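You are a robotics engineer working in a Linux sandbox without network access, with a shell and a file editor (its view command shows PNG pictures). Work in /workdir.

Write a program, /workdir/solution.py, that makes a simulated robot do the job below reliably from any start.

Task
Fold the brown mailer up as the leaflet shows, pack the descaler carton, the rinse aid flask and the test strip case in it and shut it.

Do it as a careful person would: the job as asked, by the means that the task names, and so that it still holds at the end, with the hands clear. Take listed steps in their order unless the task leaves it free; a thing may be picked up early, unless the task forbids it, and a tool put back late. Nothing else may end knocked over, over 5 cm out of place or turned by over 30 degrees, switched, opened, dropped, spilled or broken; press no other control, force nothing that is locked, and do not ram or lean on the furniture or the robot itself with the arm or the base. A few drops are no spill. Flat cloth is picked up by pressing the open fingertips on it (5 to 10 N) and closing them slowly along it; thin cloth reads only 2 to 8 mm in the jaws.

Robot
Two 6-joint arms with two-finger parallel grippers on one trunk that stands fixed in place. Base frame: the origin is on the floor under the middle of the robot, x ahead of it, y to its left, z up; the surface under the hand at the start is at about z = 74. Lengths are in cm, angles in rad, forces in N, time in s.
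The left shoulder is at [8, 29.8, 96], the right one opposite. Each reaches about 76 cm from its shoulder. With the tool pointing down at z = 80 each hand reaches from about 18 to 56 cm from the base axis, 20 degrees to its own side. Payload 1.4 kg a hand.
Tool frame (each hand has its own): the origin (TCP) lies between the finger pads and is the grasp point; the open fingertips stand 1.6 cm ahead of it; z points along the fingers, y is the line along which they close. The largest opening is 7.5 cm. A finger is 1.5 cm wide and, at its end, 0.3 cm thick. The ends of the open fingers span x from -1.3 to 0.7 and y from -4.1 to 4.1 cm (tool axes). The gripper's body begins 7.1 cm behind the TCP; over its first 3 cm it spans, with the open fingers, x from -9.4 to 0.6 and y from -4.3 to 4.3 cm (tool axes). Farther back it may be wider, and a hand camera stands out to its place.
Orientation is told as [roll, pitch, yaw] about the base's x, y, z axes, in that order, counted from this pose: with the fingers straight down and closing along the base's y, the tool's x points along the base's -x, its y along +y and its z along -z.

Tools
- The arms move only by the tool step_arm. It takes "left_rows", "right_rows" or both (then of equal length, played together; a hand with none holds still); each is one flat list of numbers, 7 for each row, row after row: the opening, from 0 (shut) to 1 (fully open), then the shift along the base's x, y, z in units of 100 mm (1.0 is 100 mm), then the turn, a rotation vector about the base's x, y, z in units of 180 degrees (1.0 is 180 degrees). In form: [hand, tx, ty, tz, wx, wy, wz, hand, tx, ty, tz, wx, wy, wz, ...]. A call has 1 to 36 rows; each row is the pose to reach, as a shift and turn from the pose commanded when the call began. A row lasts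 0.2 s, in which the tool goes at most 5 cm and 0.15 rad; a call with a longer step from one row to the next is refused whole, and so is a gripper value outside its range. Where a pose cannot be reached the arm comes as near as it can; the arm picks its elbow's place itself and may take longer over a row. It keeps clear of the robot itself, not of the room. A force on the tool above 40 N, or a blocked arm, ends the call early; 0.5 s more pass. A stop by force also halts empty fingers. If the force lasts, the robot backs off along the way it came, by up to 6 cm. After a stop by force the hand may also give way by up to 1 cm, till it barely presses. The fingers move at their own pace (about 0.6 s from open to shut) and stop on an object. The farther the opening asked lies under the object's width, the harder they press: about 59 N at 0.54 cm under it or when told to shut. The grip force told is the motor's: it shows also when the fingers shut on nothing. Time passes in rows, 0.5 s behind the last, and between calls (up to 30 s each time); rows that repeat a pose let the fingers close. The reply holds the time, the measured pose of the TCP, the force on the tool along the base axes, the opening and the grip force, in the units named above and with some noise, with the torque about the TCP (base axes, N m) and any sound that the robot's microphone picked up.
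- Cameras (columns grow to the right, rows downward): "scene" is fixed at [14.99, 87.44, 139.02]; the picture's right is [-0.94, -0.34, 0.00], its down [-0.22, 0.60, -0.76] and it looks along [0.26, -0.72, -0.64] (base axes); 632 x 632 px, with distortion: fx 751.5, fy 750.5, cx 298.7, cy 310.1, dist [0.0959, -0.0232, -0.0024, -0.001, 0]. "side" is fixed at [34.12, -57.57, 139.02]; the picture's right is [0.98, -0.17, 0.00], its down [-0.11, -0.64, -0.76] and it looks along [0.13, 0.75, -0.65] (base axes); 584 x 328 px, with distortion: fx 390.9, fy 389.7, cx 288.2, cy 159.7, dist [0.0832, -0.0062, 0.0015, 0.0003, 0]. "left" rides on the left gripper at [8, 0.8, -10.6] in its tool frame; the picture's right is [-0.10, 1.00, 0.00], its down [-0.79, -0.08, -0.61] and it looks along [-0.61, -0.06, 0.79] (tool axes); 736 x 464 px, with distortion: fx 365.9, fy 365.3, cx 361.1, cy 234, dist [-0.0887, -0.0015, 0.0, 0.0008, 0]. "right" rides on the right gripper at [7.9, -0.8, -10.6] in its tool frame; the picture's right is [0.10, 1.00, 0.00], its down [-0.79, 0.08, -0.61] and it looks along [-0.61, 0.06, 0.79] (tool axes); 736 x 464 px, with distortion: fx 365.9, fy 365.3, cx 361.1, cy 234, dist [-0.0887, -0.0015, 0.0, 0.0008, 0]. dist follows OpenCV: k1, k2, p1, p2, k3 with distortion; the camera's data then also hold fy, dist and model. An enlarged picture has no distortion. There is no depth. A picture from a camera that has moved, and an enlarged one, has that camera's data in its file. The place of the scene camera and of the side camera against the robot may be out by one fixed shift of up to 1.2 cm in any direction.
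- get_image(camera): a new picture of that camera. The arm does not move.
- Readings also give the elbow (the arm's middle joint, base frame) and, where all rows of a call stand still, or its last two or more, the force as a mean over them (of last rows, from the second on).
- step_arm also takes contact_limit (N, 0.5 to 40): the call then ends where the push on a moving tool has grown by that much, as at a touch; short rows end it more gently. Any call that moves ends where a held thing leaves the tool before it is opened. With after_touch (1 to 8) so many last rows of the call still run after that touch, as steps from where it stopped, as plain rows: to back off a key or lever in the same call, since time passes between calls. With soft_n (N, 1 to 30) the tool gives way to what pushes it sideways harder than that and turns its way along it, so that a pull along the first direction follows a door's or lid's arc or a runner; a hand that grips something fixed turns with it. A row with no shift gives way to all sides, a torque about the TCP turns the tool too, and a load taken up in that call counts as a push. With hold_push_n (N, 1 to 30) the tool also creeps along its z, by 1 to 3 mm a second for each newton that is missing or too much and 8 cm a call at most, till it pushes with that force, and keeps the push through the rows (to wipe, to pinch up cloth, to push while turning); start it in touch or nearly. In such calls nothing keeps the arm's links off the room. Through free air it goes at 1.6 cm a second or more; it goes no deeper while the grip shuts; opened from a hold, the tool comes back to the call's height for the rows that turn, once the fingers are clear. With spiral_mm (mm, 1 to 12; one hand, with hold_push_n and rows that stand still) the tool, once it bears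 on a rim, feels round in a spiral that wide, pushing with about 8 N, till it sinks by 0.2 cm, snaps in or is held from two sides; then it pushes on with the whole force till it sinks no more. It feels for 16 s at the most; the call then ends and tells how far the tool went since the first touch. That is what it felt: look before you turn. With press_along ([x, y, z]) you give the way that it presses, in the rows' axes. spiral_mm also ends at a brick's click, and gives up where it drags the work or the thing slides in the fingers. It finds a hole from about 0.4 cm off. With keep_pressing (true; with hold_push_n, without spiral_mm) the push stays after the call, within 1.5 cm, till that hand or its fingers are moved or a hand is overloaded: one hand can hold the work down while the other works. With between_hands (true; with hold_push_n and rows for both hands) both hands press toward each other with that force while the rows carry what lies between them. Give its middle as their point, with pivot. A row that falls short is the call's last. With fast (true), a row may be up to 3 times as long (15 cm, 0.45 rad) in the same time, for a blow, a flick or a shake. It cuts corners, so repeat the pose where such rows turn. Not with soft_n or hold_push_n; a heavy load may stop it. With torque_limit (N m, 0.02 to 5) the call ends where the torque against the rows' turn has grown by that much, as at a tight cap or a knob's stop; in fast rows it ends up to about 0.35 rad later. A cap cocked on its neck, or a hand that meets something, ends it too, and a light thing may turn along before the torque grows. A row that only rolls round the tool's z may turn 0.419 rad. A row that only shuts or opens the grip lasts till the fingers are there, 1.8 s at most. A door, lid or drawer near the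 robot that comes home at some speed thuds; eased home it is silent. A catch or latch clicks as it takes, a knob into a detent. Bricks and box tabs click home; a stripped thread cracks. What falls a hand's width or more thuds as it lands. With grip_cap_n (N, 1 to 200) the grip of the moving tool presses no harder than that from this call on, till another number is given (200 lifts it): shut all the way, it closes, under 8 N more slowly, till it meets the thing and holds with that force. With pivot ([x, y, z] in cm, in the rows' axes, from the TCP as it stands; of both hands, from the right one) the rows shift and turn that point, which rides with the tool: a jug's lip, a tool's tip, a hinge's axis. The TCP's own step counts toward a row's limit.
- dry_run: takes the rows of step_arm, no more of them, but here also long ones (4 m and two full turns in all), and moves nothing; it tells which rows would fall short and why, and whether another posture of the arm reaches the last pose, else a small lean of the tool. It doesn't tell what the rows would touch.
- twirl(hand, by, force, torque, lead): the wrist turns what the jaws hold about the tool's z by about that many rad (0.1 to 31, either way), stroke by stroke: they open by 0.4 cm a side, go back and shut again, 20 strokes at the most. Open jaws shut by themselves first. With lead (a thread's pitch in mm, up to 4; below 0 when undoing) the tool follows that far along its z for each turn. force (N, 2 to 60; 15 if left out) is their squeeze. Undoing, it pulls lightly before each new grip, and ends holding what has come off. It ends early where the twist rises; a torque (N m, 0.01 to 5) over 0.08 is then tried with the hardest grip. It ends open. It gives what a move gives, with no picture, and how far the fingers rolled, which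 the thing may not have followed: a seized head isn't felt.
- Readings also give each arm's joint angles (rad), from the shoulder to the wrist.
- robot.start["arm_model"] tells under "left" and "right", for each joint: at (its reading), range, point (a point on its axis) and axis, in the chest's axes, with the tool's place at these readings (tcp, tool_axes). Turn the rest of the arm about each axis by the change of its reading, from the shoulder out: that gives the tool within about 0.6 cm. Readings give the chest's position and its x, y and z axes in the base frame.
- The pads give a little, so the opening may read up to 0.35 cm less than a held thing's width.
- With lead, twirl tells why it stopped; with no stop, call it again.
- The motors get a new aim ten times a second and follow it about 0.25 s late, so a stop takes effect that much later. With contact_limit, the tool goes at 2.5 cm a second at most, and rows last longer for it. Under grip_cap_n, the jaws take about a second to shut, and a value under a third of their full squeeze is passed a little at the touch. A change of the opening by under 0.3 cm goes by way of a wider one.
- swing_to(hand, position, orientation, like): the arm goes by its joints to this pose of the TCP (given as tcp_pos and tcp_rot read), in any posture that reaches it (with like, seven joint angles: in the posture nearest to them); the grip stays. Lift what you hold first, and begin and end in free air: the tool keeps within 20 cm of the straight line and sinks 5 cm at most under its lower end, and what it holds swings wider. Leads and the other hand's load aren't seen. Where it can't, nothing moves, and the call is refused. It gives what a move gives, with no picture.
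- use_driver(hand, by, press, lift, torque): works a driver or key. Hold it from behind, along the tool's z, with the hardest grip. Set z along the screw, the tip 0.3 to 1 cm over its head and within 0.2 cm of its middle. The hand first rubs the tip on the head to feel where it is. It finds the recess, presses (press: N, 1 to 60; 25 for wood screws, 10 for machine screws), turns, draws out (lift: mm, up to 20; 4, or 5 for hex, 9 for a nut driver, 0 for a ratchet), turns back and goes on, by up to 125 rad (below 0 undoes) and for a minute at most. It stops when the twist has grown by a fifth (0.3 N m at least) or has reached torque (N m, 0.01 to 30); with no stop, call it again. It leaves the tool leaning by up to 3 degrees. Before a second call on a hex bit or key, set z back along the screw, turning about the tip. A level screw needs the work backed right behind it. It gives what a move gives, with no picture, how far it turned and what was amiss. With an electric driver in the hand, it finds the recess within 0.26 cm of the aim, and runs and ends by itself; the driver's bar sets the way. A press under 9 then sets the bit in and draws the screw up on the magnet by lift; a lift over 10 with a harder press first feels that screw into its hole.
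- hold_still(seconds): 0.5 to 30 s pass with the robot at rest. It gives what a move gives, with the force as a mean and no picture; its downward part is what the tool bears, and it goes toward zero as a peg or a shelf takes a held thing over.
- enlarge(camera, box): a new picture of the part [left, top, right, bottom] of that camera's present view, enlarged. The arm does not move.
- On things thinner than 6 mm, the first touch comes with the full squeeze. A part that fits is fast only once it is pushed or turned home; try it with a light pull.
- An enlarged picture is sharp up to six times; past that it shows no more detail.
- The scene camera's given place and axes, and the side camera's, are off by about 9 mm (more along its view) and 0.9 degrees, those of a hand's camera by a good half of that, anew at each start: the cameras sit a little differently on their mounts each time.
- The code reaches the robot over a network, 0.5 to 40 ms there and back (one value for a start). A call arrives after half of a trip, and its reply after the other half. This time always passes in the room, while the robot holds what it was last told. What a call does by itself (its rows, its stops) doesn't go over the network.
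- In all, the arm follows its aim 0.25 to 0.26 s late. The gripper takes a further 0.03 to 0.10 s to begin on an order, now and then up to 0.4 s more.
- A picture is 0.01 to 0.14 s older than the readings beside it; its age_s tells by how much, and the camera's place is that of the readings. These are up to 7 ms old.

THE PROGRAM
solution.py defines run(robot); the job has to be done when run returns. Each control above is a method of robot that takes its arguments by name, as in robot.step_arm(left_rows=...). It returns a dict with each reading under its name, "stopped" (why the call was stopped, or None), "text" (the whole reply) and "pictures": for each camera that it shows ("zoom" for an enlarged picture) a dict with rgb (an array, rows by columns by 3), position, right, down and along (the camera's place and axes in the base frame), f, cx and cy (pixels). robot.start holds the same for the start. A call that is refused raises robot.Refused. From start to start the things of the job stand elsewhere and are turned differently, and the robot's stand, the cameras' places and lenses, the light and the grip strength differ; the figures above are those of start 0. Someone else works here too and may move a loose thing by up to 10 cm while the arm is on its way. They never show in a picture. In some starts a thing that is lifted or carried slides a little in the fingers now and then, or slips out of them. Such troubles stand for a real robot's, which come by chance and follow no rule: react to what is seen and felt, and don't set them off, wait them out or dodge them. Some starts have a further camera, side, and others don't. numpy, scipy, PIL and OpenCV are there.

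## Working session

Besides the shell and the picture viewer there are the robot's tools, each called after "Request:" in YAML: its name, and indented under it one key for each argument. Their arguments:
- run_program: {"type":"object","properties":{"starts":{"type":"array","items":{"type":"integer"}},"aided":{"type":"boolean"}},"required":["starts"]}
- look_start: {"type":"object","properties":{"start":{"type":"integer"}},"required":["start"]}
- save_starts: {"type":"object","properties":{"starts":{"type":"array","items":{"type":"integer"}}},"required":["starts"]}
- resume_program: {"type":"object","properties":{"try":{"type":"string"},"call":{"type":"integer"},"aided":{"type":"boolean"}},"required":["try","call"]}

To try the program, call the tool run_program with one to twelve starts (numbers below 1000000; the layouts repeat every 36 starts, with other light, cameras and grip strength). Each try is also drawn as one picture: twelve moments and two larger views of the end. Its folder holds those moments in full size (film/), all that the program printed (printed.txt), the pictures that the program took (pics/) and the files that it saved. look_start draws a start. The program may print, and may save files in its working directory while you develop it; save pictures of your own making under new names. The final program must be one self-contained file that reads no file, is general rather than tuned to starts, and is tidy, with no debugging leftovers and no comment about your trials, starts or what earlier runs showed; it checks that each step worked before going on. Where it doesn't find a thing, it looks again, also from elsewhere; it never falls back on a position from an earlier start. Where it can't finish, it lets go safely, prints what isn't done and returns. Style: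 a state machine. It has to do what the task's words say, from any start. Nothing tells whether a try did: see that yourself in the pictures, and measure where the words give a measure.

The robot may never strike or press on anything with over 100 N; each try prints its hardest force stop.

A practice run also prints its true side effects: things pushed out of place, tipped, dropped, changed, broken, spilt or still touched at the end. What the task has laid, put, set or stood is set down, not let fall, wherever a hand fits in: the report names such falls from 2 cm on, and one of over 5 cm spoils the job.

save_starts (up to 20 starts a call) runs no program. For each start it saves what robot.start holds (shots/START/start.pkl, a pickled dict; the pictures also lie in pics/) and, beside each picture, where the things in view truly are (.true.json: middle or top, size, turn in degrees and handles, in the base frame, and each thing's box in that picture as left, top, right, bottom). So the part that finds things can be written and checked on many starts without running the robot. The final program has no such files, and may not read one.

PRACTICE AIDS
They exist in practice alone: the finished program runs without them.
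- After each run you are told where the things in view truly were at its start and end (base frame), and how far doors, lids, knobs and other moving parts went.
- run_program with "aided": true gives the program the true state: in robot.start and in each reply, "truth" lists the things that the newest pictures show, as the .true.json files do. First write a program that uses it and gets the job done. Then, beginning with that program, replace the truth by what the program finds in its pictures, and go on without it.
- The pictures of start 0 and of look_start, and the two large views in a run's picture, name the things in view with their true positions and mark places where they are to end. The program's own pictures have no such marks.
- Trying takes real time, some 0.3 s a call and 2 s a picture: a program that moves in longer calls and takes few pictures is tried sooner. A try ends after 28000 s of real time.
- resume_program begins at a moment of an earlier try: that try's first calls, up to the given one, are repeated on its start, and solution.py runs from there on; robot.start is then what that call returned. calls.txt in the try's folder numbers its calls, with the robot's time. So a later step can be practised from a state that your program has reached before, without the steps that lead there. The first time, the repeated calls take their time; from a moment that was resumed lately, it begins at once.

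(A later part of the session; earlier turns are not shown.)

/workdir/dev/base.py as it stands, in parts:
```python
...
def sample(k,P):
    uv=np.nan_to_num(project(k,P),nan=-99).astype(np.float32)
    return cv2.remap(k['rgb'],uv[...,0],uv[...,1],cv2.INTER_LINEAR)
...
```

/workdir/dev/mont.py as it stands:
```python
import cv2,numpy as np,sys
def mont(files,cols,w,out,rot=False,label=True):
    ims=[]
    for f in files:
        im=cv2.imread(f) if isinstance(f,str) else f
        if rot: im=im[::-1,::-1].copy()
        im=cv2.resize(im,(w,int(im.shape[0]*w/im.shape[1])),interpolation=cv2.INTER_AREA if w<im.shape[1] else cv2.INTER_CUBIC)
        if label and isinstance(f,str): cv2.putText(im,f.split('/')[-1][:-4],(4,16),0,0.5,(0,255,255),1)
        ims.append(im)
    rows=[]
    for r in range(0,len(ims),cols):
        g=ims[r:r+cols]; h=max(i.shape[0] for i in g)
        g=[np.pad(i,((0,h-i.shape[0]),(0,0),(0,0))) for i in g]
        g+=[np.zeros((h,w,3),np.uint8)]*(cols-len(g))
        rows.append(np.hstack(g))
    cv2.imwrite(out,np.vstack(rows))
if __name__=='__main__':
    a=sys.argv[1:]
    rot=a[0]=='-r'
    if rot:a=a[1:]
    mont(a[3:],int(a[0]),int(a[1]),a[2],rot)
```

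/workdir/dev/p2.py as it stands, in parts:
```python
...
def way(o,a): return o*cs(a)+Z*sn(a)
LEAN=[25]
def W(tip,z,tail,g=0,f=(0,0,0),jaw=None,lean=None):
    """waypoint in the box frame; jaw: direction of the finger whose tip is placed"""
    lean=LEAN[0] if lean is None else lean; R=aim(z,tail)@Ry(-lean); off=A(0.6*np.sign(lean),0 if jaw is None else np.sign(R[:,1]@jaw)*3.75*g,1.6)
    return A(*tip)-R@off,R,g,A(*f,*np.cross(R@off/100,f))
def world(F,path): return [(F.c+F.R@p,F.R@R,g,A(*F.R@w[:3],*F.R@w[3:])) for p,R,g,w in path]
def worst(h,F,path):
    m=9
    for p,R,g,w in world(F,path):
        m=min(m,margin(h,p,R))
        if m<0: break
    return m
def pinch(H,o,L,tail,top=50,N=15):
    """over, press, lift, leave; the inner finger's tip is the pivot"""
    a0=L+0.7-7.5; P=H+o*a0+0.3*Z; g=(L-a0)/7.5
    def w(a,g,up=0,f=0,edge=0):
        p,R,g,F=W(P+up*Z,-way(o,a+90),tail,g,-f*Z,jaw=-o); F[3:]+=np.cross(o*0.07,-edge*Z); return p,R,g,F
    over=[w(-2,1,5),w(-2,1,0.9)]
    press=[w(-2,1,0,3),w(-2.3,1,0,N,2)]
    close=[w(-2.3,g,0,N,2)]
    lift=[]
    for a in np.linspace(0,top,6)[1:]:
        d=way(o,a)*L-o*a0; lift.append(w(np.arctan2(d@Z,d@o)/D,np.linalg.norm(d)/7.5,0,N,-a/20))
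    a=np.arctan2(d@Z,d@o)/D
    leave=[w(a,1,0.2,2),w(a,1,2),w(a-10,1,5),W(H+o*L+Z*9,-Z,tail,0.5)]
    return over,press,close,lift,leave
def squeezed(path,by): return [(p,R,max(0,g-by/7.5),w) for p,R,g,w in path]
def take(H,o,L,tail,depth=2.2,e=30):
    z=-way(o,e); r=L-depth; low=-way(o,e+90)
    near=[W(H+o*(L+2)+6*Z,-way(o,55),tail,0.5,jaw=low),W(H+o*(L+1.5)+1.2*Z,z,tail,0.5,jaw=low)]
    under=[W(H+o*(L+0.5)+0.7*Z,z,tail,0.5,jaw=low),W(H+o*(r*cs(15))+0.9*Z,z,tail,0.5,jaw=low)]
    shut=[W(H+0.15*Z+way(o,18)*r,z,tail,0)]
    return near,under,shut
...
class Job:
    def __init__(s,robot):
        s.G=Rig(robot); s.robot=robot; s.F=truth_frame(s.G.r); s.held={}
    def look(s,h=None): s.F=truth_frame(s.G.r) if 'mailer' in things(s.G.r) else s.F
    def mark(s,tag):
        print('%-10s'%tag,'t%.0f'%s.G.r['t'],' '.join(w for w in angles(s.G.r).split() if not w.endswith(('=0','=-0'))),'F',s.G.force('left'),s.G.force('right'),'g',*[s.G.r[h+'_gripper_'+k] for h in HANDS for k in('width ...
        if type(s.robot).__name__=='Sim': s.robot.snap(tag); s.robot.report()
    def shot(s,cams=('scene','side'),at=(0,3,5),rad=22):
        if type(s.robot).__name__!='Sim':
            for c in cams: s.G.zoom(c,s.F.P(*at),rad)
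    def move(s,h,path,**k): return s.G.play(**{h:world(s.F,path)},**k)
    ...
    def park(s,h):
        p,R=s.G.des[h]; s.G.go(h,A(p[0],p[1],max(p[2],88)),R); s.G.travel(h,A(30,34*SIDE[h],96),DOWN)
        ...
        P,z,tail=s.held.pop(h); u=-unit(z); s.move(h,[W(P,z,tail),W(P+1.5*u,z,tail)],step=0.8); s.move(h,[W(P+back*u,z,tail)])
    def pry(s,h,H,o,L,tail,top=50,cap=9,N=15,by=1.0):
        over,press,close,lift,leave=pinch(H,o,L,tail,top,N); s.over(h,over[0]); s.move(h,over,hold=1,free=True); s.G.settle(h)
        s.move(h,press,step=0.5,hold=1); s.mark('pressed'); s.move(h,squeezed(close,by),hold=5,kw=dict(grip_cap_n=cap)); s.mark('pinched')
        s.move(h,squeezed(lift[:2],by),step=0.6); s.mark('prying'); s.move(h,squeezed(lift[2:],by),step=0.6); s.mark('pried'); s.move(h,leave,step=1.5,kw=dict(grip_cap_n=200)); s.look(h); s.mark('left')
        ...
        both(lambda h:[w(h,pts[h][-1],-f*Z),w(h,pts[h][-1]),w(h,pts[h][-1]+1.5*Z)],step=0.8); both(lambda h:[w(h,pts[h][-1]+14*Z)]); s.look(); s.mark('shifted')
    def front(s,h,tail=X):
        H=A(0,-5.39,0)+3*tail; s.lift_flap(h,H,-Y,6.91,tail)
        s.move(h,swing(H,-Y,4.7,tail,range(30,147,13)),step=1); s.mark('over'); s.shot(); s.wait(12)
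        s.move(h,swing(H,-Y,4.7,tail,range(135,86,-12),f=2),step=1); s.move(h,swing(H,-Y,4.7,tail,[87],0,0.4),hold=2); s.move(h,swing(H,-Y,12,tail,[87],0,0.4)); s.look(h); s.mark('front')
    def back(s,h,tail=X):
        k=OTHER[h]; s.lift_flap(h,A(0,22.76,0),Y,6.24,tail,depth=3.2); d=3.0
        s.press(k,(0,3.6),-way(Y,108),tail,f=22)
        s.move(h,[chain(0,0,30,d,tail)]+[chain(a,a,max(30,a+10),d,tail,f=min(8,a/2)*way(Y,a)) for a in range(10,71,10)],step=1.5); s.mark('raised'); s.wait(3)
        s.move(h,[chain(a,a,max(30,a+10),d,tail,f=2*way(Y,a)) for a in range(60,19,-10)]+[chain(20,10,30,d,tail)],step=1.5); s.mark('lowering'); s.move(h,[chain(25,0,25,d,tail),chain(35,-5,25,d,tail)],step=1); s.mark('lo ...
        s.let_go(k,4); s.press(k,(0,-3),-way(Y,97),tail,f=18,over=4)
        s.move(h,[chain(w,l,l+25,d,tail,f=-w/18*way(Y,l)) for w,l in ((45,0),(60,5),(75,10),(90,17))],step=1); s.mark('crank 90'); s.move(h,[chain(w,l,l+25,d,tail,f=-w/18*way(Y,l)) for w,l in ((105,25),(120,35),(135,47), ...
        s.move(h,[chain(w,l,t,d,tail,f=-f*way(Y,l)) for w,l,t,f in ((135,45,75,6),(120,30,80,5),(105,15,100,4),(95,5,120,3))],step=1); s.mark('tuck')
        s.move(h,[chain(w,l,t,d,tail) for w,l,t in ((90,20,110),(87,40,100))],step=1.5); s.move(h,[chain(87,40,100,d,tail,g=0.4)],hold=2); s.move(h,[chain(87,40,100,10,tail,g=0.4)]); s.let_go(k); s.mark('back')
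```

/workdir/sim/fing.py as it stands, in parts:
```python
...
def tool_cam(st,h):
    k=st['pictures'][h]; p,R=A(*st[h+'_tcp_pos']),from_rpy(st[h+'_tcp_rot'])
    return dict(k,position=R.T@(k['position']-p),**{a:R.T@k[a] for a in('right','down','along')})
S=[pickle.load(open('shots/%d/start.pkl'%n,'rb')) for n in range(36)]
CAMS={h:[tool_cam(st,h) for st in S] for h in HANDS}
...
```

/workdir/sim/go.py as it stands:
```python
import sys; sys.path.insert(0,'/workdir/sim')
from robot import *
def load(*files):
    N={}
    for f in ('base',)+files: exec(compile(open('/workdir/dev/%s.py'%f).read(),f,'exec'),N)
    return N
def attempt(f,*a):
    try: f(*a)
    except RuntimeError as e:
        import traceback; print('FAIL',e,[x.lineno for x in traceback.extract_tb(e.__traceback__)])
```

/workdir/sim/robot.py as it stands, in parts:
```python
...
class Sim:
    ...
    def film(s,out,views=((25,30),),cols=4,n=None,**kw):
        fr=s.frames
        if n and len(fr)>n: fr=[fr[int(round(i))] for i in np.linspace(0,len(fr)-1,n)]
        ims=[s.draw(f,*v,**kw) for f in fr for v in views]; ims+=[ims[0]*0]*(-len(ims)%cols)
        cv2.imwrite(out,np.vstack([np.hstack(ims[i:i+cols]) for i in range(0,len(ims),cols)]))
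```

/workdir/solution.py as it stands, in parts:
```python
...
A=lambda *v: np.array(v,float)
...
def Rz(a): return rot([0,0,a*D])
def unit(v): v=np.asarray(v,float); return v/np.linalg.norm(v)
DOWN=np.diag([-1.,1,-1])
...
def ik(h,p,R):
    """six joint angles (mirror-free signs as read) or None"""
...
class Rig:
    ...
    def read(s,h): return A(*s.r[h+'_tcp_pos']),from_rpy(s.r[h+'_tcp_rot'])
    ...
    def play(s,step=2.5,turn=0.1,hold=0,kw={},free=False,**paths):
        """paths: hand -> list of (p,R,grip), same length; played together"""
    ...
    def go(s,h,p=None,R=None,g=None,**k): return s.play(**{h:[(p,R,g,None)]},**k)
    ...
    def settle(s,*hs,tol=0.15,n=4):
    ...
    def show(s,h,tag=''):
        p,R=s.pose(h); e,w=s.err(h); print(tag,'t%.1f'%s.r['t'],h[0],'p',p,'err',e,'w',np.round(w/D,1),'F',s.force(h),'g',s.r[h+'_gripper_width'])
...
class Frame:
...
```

View /workdir/runs/003_start0/pics/002_zoom.png

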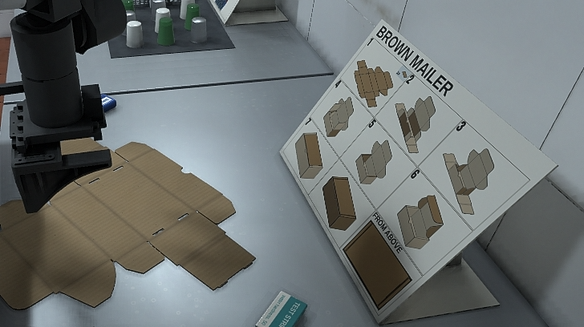

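```bash
cd /workdir; cat runs/013_start20/printed.txt | cut -c1-150 | head -70; stat -c '%y %n' runs/014*/calls.txt runs/014*/solution.py runs/015*/calls.txt runs/015*/solution.py runs/015*/pics/000_left.png runs/016*/solution.py runs/016*/calls.txt; tail -2 runs/015*/calls.txt | cut -c1-200; sed -n 78,100p runs/016_start20/calls.txt | cut -c1-160
```

```text
in 58.2
released 26.7
fwd 83.0  released 40.4
back 26.5  released 30.3
fwd 82.9  released 42.5
back 22.5  released 32.5
fwd 86.1  released 44.7
back 22.7  released 34.3
fwd 86.3  released 46.0
back 22.7  released 35.6
fwd 86.1  released 47.0
back 11.7  released 28.5
fwd 86.7  released 42.3
fwd 88.1  released 52.1
fwd 87.5  released 52.1
1970-01-01 00:00:00.000000000 +0000 runs/014_start24/calls.txt
1970-01-01 00:00:00.000000000 +0000 runs/014_start3/calls.txt
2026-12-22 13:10:33.377404158 +0000 runs/014_start24/solution.py
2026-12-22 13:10:32.421304853 +0000 runs/014_start3/solution.py
1970-01-01 00:00:00.000000000 +0000 runs/015_start20/calls.txt
1970-01-01 00:00:00.000000000 +0000 runs/015_start21/calls.txt
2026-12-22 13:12:08.818798623 +0000 runs/015_start20/solution.py
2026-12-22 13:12:08.615412343 +0000 runs/015_start21/solution.py
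1970-01-01 00:00:00.000000000 +0000 runs/015_start20/pics/000_left.png
1970-01-01 00:00:00.000000000 +0000 runs/015_start21/pics/000_left.png
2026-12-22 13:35:46.775694207 +0000 runs/016_start20/solution.py
1970-01-01 00:00:00.000000000 +0000 runs/016_start20/calls.txt
78 149.7 s step_arm
79 150.6 s step_arm
80 151.6 s step_arm
81 152.6 s step_arm
82 154.5 s step_arm
83 156.0 s step_arm
84 158.5 s step_arm
85 160.4 s step_arm
86 162.6 s step_arm
87 167.6 s step_arm
88 171.1 s hold_still
89 175.0 s step_arm
90 176.2 s step_arm
91 178.3 s step_arm
92 179.0 s step_arm
93 180.3 s step_arm
94 182.3 s step_arm
95 184.2 s step_arm
96 187.2 s step_arm
97 190.9 s step_arm
98 190.9 s enlarge
99 190.9 s enlarge
100 203.5 s hold_stilltail: option used in invalid context -- 2
```

```bash
cd /workdir; head -3 runs/016_start20/calls.txt
cat > dev/tap.py <<'E'
class Tap:
    """dev: counts calls, saves and restores checkpoints"""
    def __init__(s,robot): s._r=robot; s.n=0; s.start=robot.start; s.Refused=robot.Refused
    def __getattr__(s,k):
        f=getattr(s._r,k)
        def call(**kw): s.n+=1; return f(**kw)
        return call
def checkpoint(s,name):
    if not isinstance(s.robot,Tap): return
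    G={k:v for k,v in s.G.__dict__.items() if k not in('robot','r','log','truth')}; J={k:v for k,v in s.__dict__.items() if k not in('robot','G','F')}
    pickle.dump(dict(n=s.robot.n,t=s.G.r['t'],G=G,J=J,F=(s.F.c,s.F.yaw),name=name),open('cp_%s.pkl'%name,'wb'))
def begin(robot):
    import base64
    s=Job(Tap(robot))
    if STATE:
        d=pickle.loads(base64.b64decode(STATE)); s.G.__dict__.update(d['G']); s.__dict__.update(d['J']); s.robot.n+=d['n']; s.F=Frame(*d['F'])
        print('resumed',d['name'],d['t'],s.G.r['t'])
    else: s.G.off={'left':A(-0.49,-0.5,0.67,-0.31,-0.21,-0.12)*D,'right':A(-0.6,-0.52,0.48,-0.13,-0.97,0.41)*D}
    return s
E
cat > dev/mk.py <<'E'
import sys,glob,base64,pickle
src=''.join(open('/workdir/dev/%s.py'%f).read() for f in sys.argv[1].split()+['tap']); st=''
if len(sys.argv)>2:
    f,=glob.glob('/workdir/runs/%s*/cp_%s.pkl'%(sys.argv[2],sys.argv[3])); b=open(f,'rb').read(); st=base64.b64encode(b).decode(); d=pickle.loads(b)
    print(f.split('/')[-2],'call',d['n'],'t',d['t'],[l for l in open(f.rsplit('/',1)[0]+'/calls.txt') if l.startswith('%d '%d['n'])])
open('/workdir/solution.py','w').write(src+'STATE=%r\n'%st)
E
python3 - <<'E'
s=open('dev/p2.py').read()
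a=s.index('def pinch('); b=s.index('def take(')
s=s[:a]+'''def bite(H,o,L,tail,start,top,N=15,by=1.0):
    """down, close, lift; the inner finger's tip is the pivot, the flap stands at `start`"""
    a0=max(L+0.8-7.5,-0.4) if start<1 else 0; P=H+o*a0+0.3*Z
    def w(a,width,up=0,f=0,edge=0):
        p,R,g,F=W(P+up*Z,-way(o,a+90),tail,min(1,width/7.5),-f*Z,jaw=-o); F[3:]+=np.cross(o*0.07,-edge*Z); return p,R,g,F
    sq=lambda w:(w[0],w[1],w[2]-by/7.5,w[3])
    chord=lambda a:way(o,a)*L-o*a0
    over=[w(-2,7.5,5),w(-2,7.5,0.9)]
    press=[w(-2,7.5,0,3),w(-2.3,7.5,0,N,2)]
    close=[sq(w(-2.3,chord(start)@o,0,N,2))]; lift=[]
    for a in np.linspace(start,top,5)[1:]:
        t=a-start; lift.append(sq(w(t,chord(a)@way(o,t),0,N,-a/20)))
    back=[w(t,7.5,0,N),w(t/2,7.5,0,N)]
    leave=[w(t,7.5,0,N),w(t,7.5,0.2,2),w(t-5,7.5,2),w(t-10,7.5,5),W(H+o*L+Z*9,-Z,tail,0.5)]
    return over,press,close,lift,back,leave
'''+s[b:]
a=s.index('    def pry('); b=s.index('    def front(')
s=s[:a]+'''    def pry(s,h,H,o,L,tail,cap=15,N=16,by=1.0):
        over,press,close,lift,back,leave=bite(H,o,L,tail,0,26,N,by); s.over(h,over[0]); s.move(h,over,hold=1,free=True); s.G.settle(h)
        s.move(h,press,step=0.4,hold=1); s.mark('pressed'); s.move(h,close,hold=4,kw=dict(grip_cap_n=cap)); s.mark('pinched')
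        s.move(h,lift,step=2,turn=0.13); s.mark('bite 1')
        over,press,close,lift,_,leave=bite(H,o,L,tail,8,50,N,by)
        s.move(h,back+press[1:],step=2,turn=0.13); s.mark('back'); s.move(h,close,hold=4); s.mark('pinched'); s.move(h,lift,step=2,turn=0.13); s.mark('bite 2')
        s.move(h,leave,step=1.5,kw=dict(grip_cap_n=200)); s.look(h); s.mark('left')
    def lift_flap(s,h,H,o,L,tail,depth=2.2):
        s.pry(h,H,o,L,tail)
        near,under,shut=take(H,o,L,tail,depth); s.move(h,near,hold=1,free=True); s.G.settle(h); s.move(h,under,step=0.8); s.mark('under'); s.move(h,shut,hold=4); s.mark('taken')
    def shift(s,h,c,yaw,at=(0,0),f=10):
        """slide the blank under the open fingertips"""
        F0=s.F; turn=yaw-F0.yaw; n=int(max(abs(turn)/7,np.linalg.norm(A(*c)-F0.c[:2])/1.2))+2; P=A(*at,0.3)
        Fs=[Frame(F0.c[:2]+(A(*c)-F0.c[:2])*u,F0.yaw+turn*u) for u in np.linspace(0,1,n)]
        tail=max((Rz(a)@X for a in range(0,360,10)),key=lambda t:min(worst(h,F,[W(P,-Z,t,1,lean=0)]) for F in Fs)+0.01*min(-abs(ik(h,*world(F,[W(P,-Z,t,1,lean=0)])[0][:2])[5]) for F in Fs))
        w=lambda up,f=(0,0,0):W(P+up*Z,-Z,tail,1,f,lean=0); d=unit(A(*c,74)-F0.c)
        s.over(h,w(10)); s.move(h,[w(10),w(1)],hold=1,free=True); s.G.settle(h); s.move(h,[w(0,-3*Z),w(0,-f*Z)],step=0.4,hold=1); s.mark('on')
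        s.G.play(**{h:[world(F,[w(0,-f*Z+0.45*f*F.R.T@d)])[0] for F in Fs[1:]]},turn=0.13,hold=1); s.mark('dragged'); s.G.show(h); s.F=Fs[-1]
        s.move(h,[w(0,-f*Z),w(0),w(1.5)],step=0.8); s.move(h,[w(12)]); s.look(); s.mark('shifted')
'''+s[b:]
s=s.replace("range(30,147,13)","range(30,157,14)").replace("range(135,86,-12)","range(140,86,-12)")
s=s.replace("s.lift_flap(h,A(0,22.76,0),Y,6.24,tail,depth=3.2); d=3.0","s.lift_flap(h,A(0,22.76,0),Y,6.24,tail,depth=3.2); d=3.0; checkpoint(s,'tuck')")
s=s.replace("type(s.robot).__name__!='Sim'","type(s.robot).__name__!='Sim' and s.shots").replace("s.held={}","s.held={}; s.shots=True")
open('dev/p3.py','w').write(s)
E
cat > dev/e7.py <<'E'
def run(robot):
    LEAN[0]=28; s=begin(robot)
    s.park('left'); s.park('right')
    for i in range(2):
        s.shift('right',(41,-11),3)
        if abs(s.F.yaw-3)<6: break
    checkpoint(s,'shifted'); s.front('right'); s.G.go('right',A(34,-30,96),DOWN); checkpoint(s,'front'); s.back('left'); s.shot(); checkpoint(s,'back')
E
sim/run dev/mk.py "base p3 e7"; cat > sim/t2.py <<'E'
from go import *
N=load('p3','tap'); globals().update({k:v for k,v in N.items() if k[0]!='_'})
LEAN[0]=28
r=Sim((41.6,-2.1),-83,edge=22,err=0,seed=1); s=Job(r); s.park('left'); s.park('right')
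attempt(s.shift,'right',(41,-11),3)
attempt(s.front,'right'); s.G.go('right',A(34,-30,96),DOWN)
attempt(s.back,'left')
r.film('view/a.png',views=((-75,15),),cols=5,span=50,W=320,H=240,at=(0,6,8))
E
time sim/run sim/t2.py | cut -c1-170
```

```text
1 0.8 s step_arm
2 2.3 s step_arm
3 3.0 s step_arm
on         t10 [41.6, -2.1, 74.2] y-83 t0 F [-1.5 -1.8  5.7] [ 2.9  0.7 14.9] g 7.5 0 7.49 0
dragged    t14 [39.3, -7.0, 74.2] y-67 t0 F [-1.6 -1.8  5.7] [12.2 10.9  7.6] g 7.5 0 7.5 0
 t13.8 r p [ 41.   -11.31  75.92] err [-0.    0.31 -0.02] w [ 0.1 -0.2  2.3] F [12.2 10.9  7.6] g 7.5
shifted    t17 [39.3, -7.0, 74.2] y-67 t0 F [-1.6 -1.7  5.6] [-2.  -1.8 -5.2] g 7.5 0 7.5 0
pressed    t26 [39.3, -7.0, 74.2] y-67 t0 F [-1.7 -1.7  5.5] [ 4.2  5.1 17.6] g 7.5 0 7.5 0
pinched    t27 [39.1, -7.1, 74.2] y-67 t0 F [-1.7 -1.7  5.5] [-9.1 -6.8 22.6] g 7.5 0 5.75 10.1
bite 1     t28 [39.2, -7.1, 74.2] y-67 t0 BW=-1 F [-1.7 -1.7  5.5] [-11.8  -9.1  18.2] g 7.5 0 5.7 0
back       t30 [39.2, -7.1, 74.2] y-67 t0 BW=-1 F [-1.7 -1.7  5.4] [ 5.9  6.9 14.7] g 7.5 0.0 7.49 0
pinched    t32 [39.1, -7.1, 74.2] y-67 t0 BW=-1 F [-1.7 -1.7  5.4] [-7.4 -5.9 18.2] g 7.5 0.0 5.84 0
FAIL out of reach right [ 33.84 -12.34  77.69] [0.62 1.11 1.15 1.6  1.92 1.75] [8, 84, 72, 69, 52, 93]
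FAIL out of reach left [63.3   3.43 86.  ] None [8, 88, 72, 65, 57, 120]
real	0m4.958s
user	0m4.661s
sys	0m0.099s
```

Request:
run_program:
  starts: [20]
  aided: true

```text
start 20: the program crashed; ended at 52 s after 30 calls; force stops 0; side effects: kit box front is still touched; picture: runs/017_start20/film.png
truly, at the start (base frame, cm): brown mailer middle [41.6, -2.1, 74.1], turned -83.0 degrees; descaler carton middle [42.7, -38.3, 74.9], turned -108.0 degrees; brown mailer inside top [42.0, -2.0, 74.3], turned -83.0 degrees; rinse aid flask middle [62.6, 20.5, 75.0], turned 138.0 degrees; test strip case middle [63.7, -33.5, 74.8], turned 97.0 degrees; brown mailer right front ear middle [34.5, -15.0, 74.1], turned to -0.0 degrees (shut 90.0, open 0.0); brown mailer front wall middle [32.9, -3.2, 74.1], turned to -0.0 degrees (shut 90.0, open 0.0); brown mailer right outer wall middle [43.3, -15.3, 74.1], turned to -0.0 degrees (shut 90.0, open 0.0); brown mailer right wall top middle [43.7, -19.0, 74.1], turned to 0.0 degrees (shut 90.0, open 0.0); brown mailer right inner wall middle [44.2, -22.7, 74.1], turned to 0.0 degrees (shut 90.0, open 0.0); brown mailer right back ear middle [51.7, -12.8, 74.1], turned to 0.0 degrees (shut 90.0, open 0.0); brown mailer left inner wall middle [39.1, 18.6, 74.1], turned to 0.0 degrees (shut 90.0, open 0.0); cream pot middle [63.3, 61.0, 77.1], turned 90.0 degrees; brown mailer left front ear middle [31.5, 8.6, 74.1], turned to -0.0 degrees (shut 90.0, open 0.0); brown mailer back wall middle [50.4, -1.0, 74.1], turned to -0.0 degrees (shut 90.0, open 0.0); brown mailer left wall top middle [39.5, 14.9, 74.1], turned to 0.0 degrees (shut 90.0, open 0.0)
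truly, at the end (base frame, cm): brown mailer middle [39.9, -8.8, 74.3], turned -58.0 degrees; descaler carton middle [42.7, -38.3, 74.9], turned -108.0 degrees; brown mailer inside top [40.2, -8.6, 74.5], turned -58.0 degrees; rinse aid flask middle [62.6, 20.5, 75.0], turned 138.0 degrees; test strip case middle [63.7, -33.5, 74.8], turned 97.0 degrees; brown mailer front wall middle [32.4, -13.4, 74.3], turned to 3.4 degrees (shut 90.0, open 0.0); brown mailer right front ear middle [38.7, -23.5, 74.3], turned to 0.1 degrees (shut 90.0, open 0.0); brown mailer right outer wall middle [46.9, -20.1, 74.3], turned to 0.3 degrees (shut 90.0, open 0.0); brown mailer left front ear middle [26.2, -3.3, 74.3], turned to 0.0 degrees (shut 90.0, open 0.0); brown mailer right wall top middle [48.9, -23.3, 74.3], turned to 0.0 degrees (shut 90.0, open 0.0); brown mailer back wall middle [47.4, -4.1, 74.5], turned to -0.5 degrees (shut 90.0, open 0.0); brown mailer left outer wall middle [32.8, 2.5, 74.3], turned to 0.0 degrees (shut 90.0, open 0.0); brown mailer right back ear middle [53.5, -14.3, 74.5], turned to 0.3 degrees (shut 90.0, open 0.0); brown mailer right inner wall middle [50.8, -26.4, 74.4], turned to 0.0 degrees (shut 90.0, open 0.0); brown mailer left wall top middle [30.8, 5.7, 74.3], turned to -0.0 degrees (shut 90.0, open 0.0); brown mailer left back ear middle [41.0, 5.9, 74.5], turned to 0.1 degrees (shut 90.0, open 0.0)
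truly, parts that move: brown mailer right front ear turns from 90 (shut) to 0 (open) degrees: -0 at the start, -0 to 0.1 on the way, 0.1 at the end; brown mailer front wall turns from 90 (shut) to 0 (open) degrees: -0 at the start, -0 to 27.8 on the way, 3.4 at the end; brown mailer right outer wall turns from 90 (shut) to 0 (open) degrees: -0 at the start, -0 to 0.3 on the way, 0.3 at the end; brown mailer right wall top turns from 90 (shut) to 0 (open) degrees: 0 at the start, 0 to 0 on the way, 0 at the end; brown mailer right inner wall turns from 90 (shut) to 0 (open) degrees: 0 at the start, 0 to 0 on the way, 0 at the end; brown mailer right back ear turns from 90 (shut) to 0 (open) degrees: 0 at the start, 0 to 0.3 on the way, 0.3 at the end; brown mailer left inner wall turns from 90 (shut) to 0 (open) degrees: 0 at the start, 0 to 0 on the way, 0 at the end; brown mailer left front ear turns from 90 (shut) to 0 (open) degrees: -0 at the start, -0 to -0 on the way, 0 at the end
.  1.5] [ 0.2 -0.3 -1.7] g 7.51 0.1 7.49 0.1
on         t28 [40.0, -6.7, 74.1] y-64.0 t0 F [2.1 0.2 0.5] [-0.4  0.  15.3] g 7.51 0.0 7.46 0.0
dragged    t31 [40.1, -8.5, 74.1] y-58.0 t0 F [2.  0.5 0.7] [ 0.4  2.6 11. ] g 7.51 0.0 7.51 0.0
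 t31.1 r p [ 42.54 -10.89  76.02] err [-1.54 -0.11 -0.12] w [-0.9  2.8  2.9] F [ 0.4  2.6 11. ] g 7.51
shifted    t34 [40.1, -8.6, 74.1] y-58.0 t0 F [1.  0.3 0.9] [-0.1  0.  -1. ] g 7.51 0.2 7.51 0.1
pressed    t45 [40.1, -8.6, 74.2] y-58.0 t0 F [ 1.8  0.9 -0.1] [ 0.4  1.1 18.2] g 7.51 0.1 7.5 0.0
pinched    t47 [40.0, -8.6, 74.2] y-58.0 t0 F [1.2 0.3 0.2] [-2.8 -2.2 19.4] g 7.51 0.0 6.15 13.8
bite 1     t48 [40.0, -8.6, 74.1] y-58.0 t0 FW=28 F [ 2.  -0.3 -0.1] [-2.8 -0.8 17.6] g 7.51 0.1 6.13 13.6
back       t50 [40.0, -8.6, 74.3] y-58.0 t2 FW=4 F [ 0.8 -0.2  0.2] [ 1.4 -0.6 14.1] g 7.51 0.1 7.51 0.2
pinched    t52 [39.9, -8.8, 74.3] y-58.0 t2 FW=3 F [ 2.  -0.8  0.4] [-1.9 -1.9 15.5] g 7.51 0.0 6.28 9.8
Traceback (most recent call last):
  File "solution.py", line 293, in run
    checkpoint(s,'shifted'); s.front('right'); s.G.go('right',A(34,-30,96),DOWN); checkpoint(s,'front'); s.back('left'); s.shot(); checkpoint(s,'back')
                             ~~~~~~~^^^^^^^^^
  File "solution.py", line 275, in front
    H=A(0,-5.39,0)+3*tail; s.lift_flap(h,H,-Y,6.91,tail)
                           ~~~~~~~~~~~^^^^^^^^^^^^^^^^^^
  File "solution.py", line 263, in lift_flap
    s.pry(h,H,o,L,tail)
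    ~~~~~^^^^^^^^^^^^^^
  File "solution.py", line 260, in pry
    s.move(h,back+press[1:],step=2,turn=0.13); s.mark('back'); s.move(h,close,hold=4); s.mark('pinched'); s.move(h,lift,step=2,turn=0.13); s.mark('bite 2')
                                                                                                          ~~~~~~^^^^^^^^^^^^^^^^^^^^^^^^^
  File "solution.py", line 243, in move
    def move(s,h,path,**k): return s.G.play(**{h:world(s.F,path)},**k)
                                   ~~~~~~~~^^^^^^^^^^^^^^^^^^^^^^^^^^^
  File "solution.py", line 93, in play
    if margin(h,p,R)<0: raise RuntimeError('out of reach %s %s %s'%(h,p,ik(h,p,R)))
                        ^^^^^^^^^^^^^^^^^^^^^^^^^^^^^^^^^^^^^^^^^^^^^^^^^^^^^^^^^^^
RuntimeError: out of reach right [ 35.81 -14.56  77.85] [0.59 1.19 1.03 1.67 2.04 1.59]
```

```bash
cd /workdir; cat runs/017_start20/printed.txt | head -12 | cut -c1-200; ls runs/017_start20; tail -n 3 runs/017_start20/calls.txt
```

```text
on         t12 [41.6, -2.1, 74.1] y-83.0 t0 F [2.3 0.5 0.7] [-1.1 -1.6 14.1] g 7.51 0.1 7.47 0.3
dragged    t16 [40.1, -6.6, 74.1] y-64.0 t0 F [2.7 0.1 1.4] [3.3 5.7 9. ] g 7.51 0.1 7.49 0.1
 t16.0 r p [ 40.96 -11.18  76.1 ] err [ 0.04  0.18 -0.2 ] w [-0.1  0.1  2.5] F [3.3 5.7 9. ] g 7.49
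shifted    t20 [40.0, -6.7, 74.1] y-64.0 t0 F [1.9 0.  1.5] [ 0.2 -0.3 -1.7] g 7.51 0.1 7.49 0.1
on         t28 [40.0, -6.7, 74.1] y-64.0 t0 F [2.1 0.2 0.5] [-0.4  0.  15.3] g 7.51 0.0 7.46 0.0
dragged    t31 [40.1, -8.5, 74.1] y-58.0 t0 F [2.  0.5 0.7] [ 0.4  2.6 11. ] g 7.51 0.0 7.51 0.0
 t31.1 r p [ 42.54 -10.89  76.02] err [-1.54 -0.11 -0.12] w [-0.9  2.8  2.9] F [ 0.4  2.6 11. ] g 7.51
shifted    t34 [40.1, -8.6, 74.1] y-58.0 t0 F [1.  0.3 0.9] [-0.1  0.  -1. ] g 7.51 0.2 7.51 0.1
pressed    t45 [40.1, -8.6, 74.2] y-58.0 t0 F [ 1.8  0.9 -0.1] [ 0.4  1.1 18.2] g 7.51 0.1 7.5 0.0
pinched    t47 [40.0, -8.6, 74.2] y-58.0 t0 F [1.2 0.3 0.2] [-2.8 -2.2 19.4] g 7.51 0.0 6.15 13.8
bite 1     t48 [40.0, -8.6, 74.1] y-58.0 t0 FW=28 F [ 2.  -0.3 -0.1] [-2.8 -0.8 17.6] g 7.51 0.1 6.13 13.6
back       t50 [40.0, -8.6, 74.3] y-58.0 t2 FW=4 F [ 0.8 -0.2  0.2] [ 1.4 -0.6 14.1] g 7.51 0.1 7.51 0.2
calls.txt
cp_shifted.pkl
film
film.png
pics
printed.txt
solution.py
28 48.4 s step_arm
29 50.1 s step_arm
30 51.7 s step_arm
```

View /workdir/runs/017_start20/film.png

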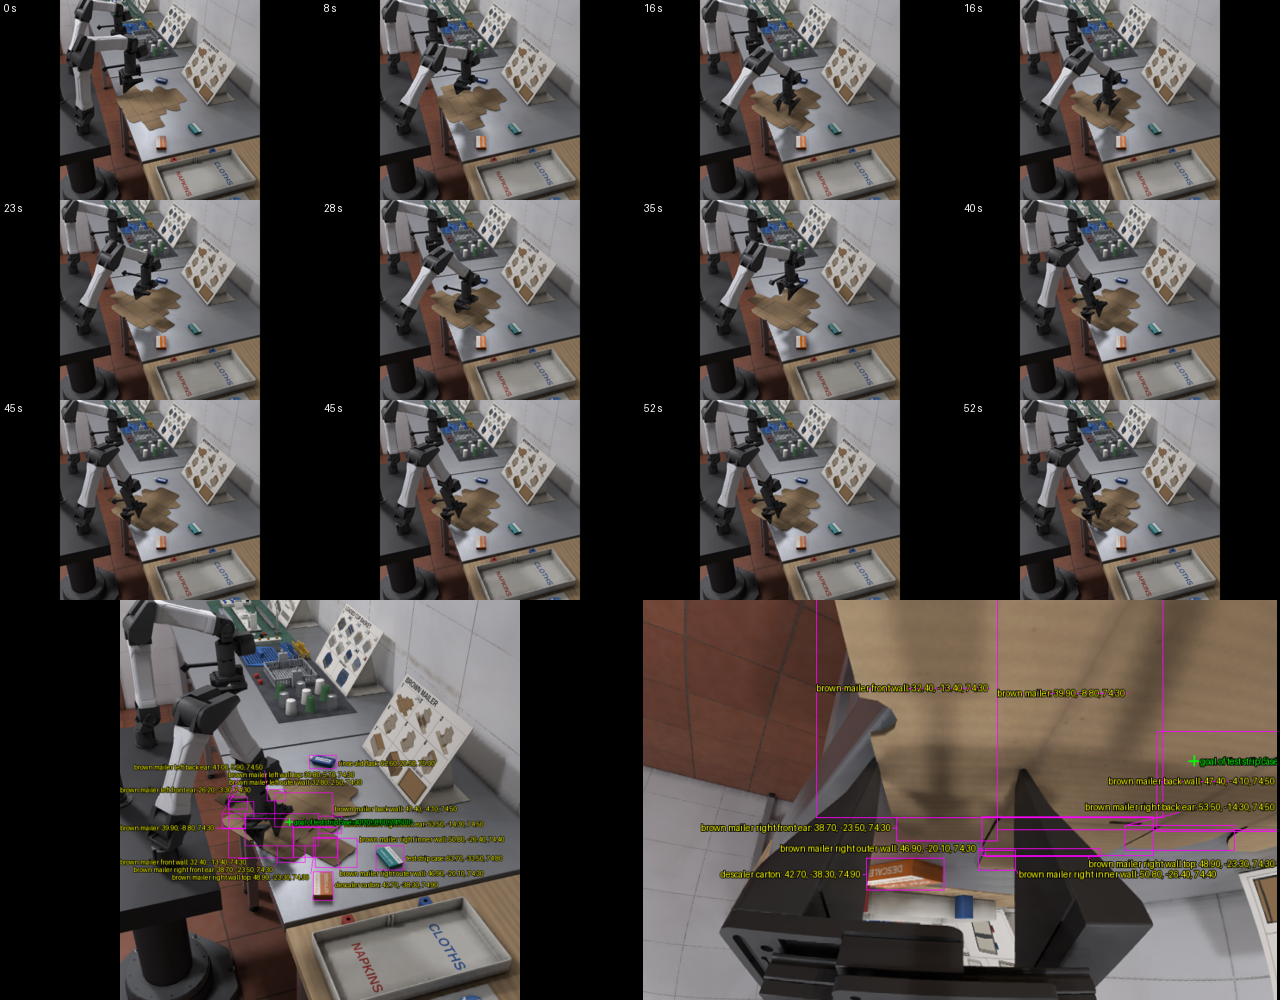

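```bash
cd /workdir; cat > sim/lay.py <<'E'
import json,glob,pickle,numpy as np
def layout(n):
    T={}
    for f in glob.glob('/workdir/shots/%d/pics/*.true.json'%n):
        for t in json.load(open(f))['things']: T[t['name']]=t
    return T
if __name__=='__main__':
  for n in range(36):
    T=layout(n); st=pickle.load(open('/workdir/shots/%d/start.pkl'%n,'rb'))
    f=lambda k:('(%4.0f,%4.0f,%4.0f)'%(*T[k]['centre'][:2],T[k]['yaw'])) if k in T else '       -        '
    print('%2d'%n,*[f(k) for k in ('brown mailer','descaler carton','test strip case','rinse aid flask')],np.round(st['pictures']['scene']['position']).astype(int),np.round(st['pictures']['side']['position']).astype(int) if 'side' in st['pictures'] else '')
E
sim/run sim/lay.py
cat > sim/top.py <<'E'
from go import *
from mont import mont
N=load(); globals().update({k:v for k,v in N.items() if k[0]!='_'})
import sys
ims=[]
xs=np.arange(95,5,-0.6); ys=np.arange(65,-65,-0.6); P=np.stack([*np.meshgrid(xs,ys,indexing='ij'),np.full((len(xs),len(ys)),74.)],-1)
for n in range(36):
    st=pickle.load(open('shots/%d/start.pkl'%n,'rb')); im=sample(st['pictures']['scene'],P)[...,::-1].copy()
    if 'side' in st['pictures']:
        b=sample(st['pictures']['side'],P)[...,::-1]; m=im.max(2)==0; im[m]=b[m]
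    for x in (20,40,60,80): cv2.line(im,(0,int((95-x)/.6)),(5,int((95-x)/.6)),(0,255,255))
    cv2.putText(im,str(n),(8,13),0,0.45,(0,255,255)); ims.append(im)
mont(ims,6,len(ys),'view/a.png')
E
sim/run sim/top.py
```

```text
 0 (  41,  18, 122) (  32, -15, 130) (  58, -13,-137) (  36,  49,-142) [ 15  87 139] [ 34 -58 139]
 1 (  30,  -1, -74) (  26, -24,-179) (  49, -32,  -3) (  35,  38,  48) [ 25  62 157] [ 82 -29 158]
 2 (  37,  19, -73) (  29, -22,-132) (  28,  -8,  64) (  43,  40,  20) [  3  78 139] [-27 134 180]
 3 (  36,   4, -19) (  37, -24,  20) (  50, -19,  56) (  23,  27, 118) [  6  68 133] [  9 -94 150]
 4 (  41,  -7, -96) (  67, -27, 160) (  54, -32, 150) (  38,  28,  13) [ 37 -75 154] [  4  56 137]
 5 (  42, -16, -94) (  52, -38,  28) (  65, -38,  87) (  65,  17, -40) [ 30  91 149] [ 16 169 192]
 6 (  33,  21,-132) (  34,  -8,   7) (  52, -12,-180) (  34,  48,  -6) [ 83 -10 160] [-13 -63 220]
 7 (  36,   7, -83) (  31, -24, -39) (  52, -18,  65) (  34,  41, -22) [ 23  73 147] [  7 144 173]
 8 (  35,  -5, -48) (  20, -23,  27) (  31, -31,  55) (  40,  31,  75) [  7  99 154] [ 69  62 136]
 9 (  46,   9,-107) (  31, -25,-106) (  60, -19,-113) (  47,  37, 166) [ 27 -60 150] [ 24  97 173]
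10 (  29,   7, -83) (  28, -25, 146) (  43, -18, -68) (  46,  30,-116) [ 29  77 135] [  6 -97 153]
11 (  43,   7,  98) (  33, -30, -22) (  63, -16, 179) (  30,  25, 117) [ 32 -78 133] [ 18  72 133]
12 (  45,  -2, -93) (  47, -33,  79) (  36, -32,  -9) (  39,  33,-144) [  1  68 187] [ 90 -33 161]
13 (  32,   0,-106) (  33, -30,  86) (  52, -23,  13) (  54,  23, -38) [ 30  57 149] [ 78 -64 137]
14 (  55,  -9,  56) (  40, -39,-177) (  73, -19,  13) (  55,  29, -37) [ 14 -71 141] [ -16 -126  182]
15 (  45,   9, -59) (  32, -27, -57) (  44, -25, -29) (  34,  37,-159) [   8 -101  153] [  5  75 135]
16 (  34,   2, -75) (  48, -22,  89) (  26, -20, 115) (  50,  37,-110) [ 37  82 134] [-16 136 172]
17 (  52,   5,  60) (  43, -29, -20) (  54, -18, 168) (  38,  37, -66) [ 45  67 152] [ 40 121 204]
18 (  42,  -5, -97) (  62, -38,  60) (  68, -25, 147) (  42,  28,-128) [ 30  40 162] [ 71 -51 162]
19 (  46,  -2, -77) (  38, -34, -10) (  38, -25,-149) (  64,  25,  17) [ 70  64 164] [  -6 -118  197]
20 (  42,  -2, -83) (  43, -38,-108) (  64, -34,  97) (  63,  20, 138) [   6 -138  176] [ 25 -76 139]
21 (  37,   2, -85) (  55, -24, 103) (  46, -30,  65) (  56,  32,-153) [ 46 -75 153] [ 72  53 153]
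22 (  32,  -2,-101) (  26, -36, -69) (  49, -27,-121) (  43,  23,  98) [   8 -111  156] [ 59  69 138]
23 (  43,   4,-106) (  43, -29,  89) (  34, -28,  84) (  40,  32,  17) [ -1  67 137] [  22 -108  154]
24 (  38, -11, -14) (  27, -37,-175) (  43, -34, -35) (  37,  27, -95) [  6 -71 150] [ 73  63 150]
25 (  33,   2, -92) (  34, -31, -30) (  51, -22,-117) (  39,  38, 126) [ 23 -88 182] [ 80  59 156]
26 (  34,   4, -83) (  45, -31, 161) (  56, -25, 126) (  52,  36, 130) [ 41  97 164] [-24 153 219]
27 (  40,   8, -69) (  43, -19,-176) (  61,  -8, 138) (  49,  49, 142) [ 42  84 143] [-11 131 188]
28 (  38,  10, -92) (  27, -12, -90) (  47, -11, 122) (  56,  36,-105) [ 70  58 159] [  6  61 159]
29 (  46,  17, 161) (  41, -18, -81) (  50, -19, 114) (  37,  43, 120) [ 24 -34 163] [ -6 -95 203]
30 (  28,   9, -96) (  28, -24, -81) (  40, -15,  48) (  38,  42, 139) [ 26  75 156] [ 20 -61 155]
31 (  39,   1,-143) (  34, -25,-138) (  51, -34,  92) (  35,  28, -53) [ 12 -96 160] [ 68  91 160]
32 (  33,  16, -95) (  34, -22,-112) (  54,  -7, -50) (  26,  42,-117) [ 34  75 149] [ 68 -48 149]
33 (  35,   0,-141) (  29, -29, -41) (  53, -31, -29) (  32,  27,  15) [  2  88 221] [ 40  51 161]
34 (  46,   8,-106) (  38, -26, 139) (  52, -17, 112) (  48,  39,-174) [  8  72 135] [ 25 147 172]
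35 (  28,   8, -88) (  33, -22,  76) (  51, -20,-170) (  45,  39, -64) [ 17  72 144] [-13 164 223]
```

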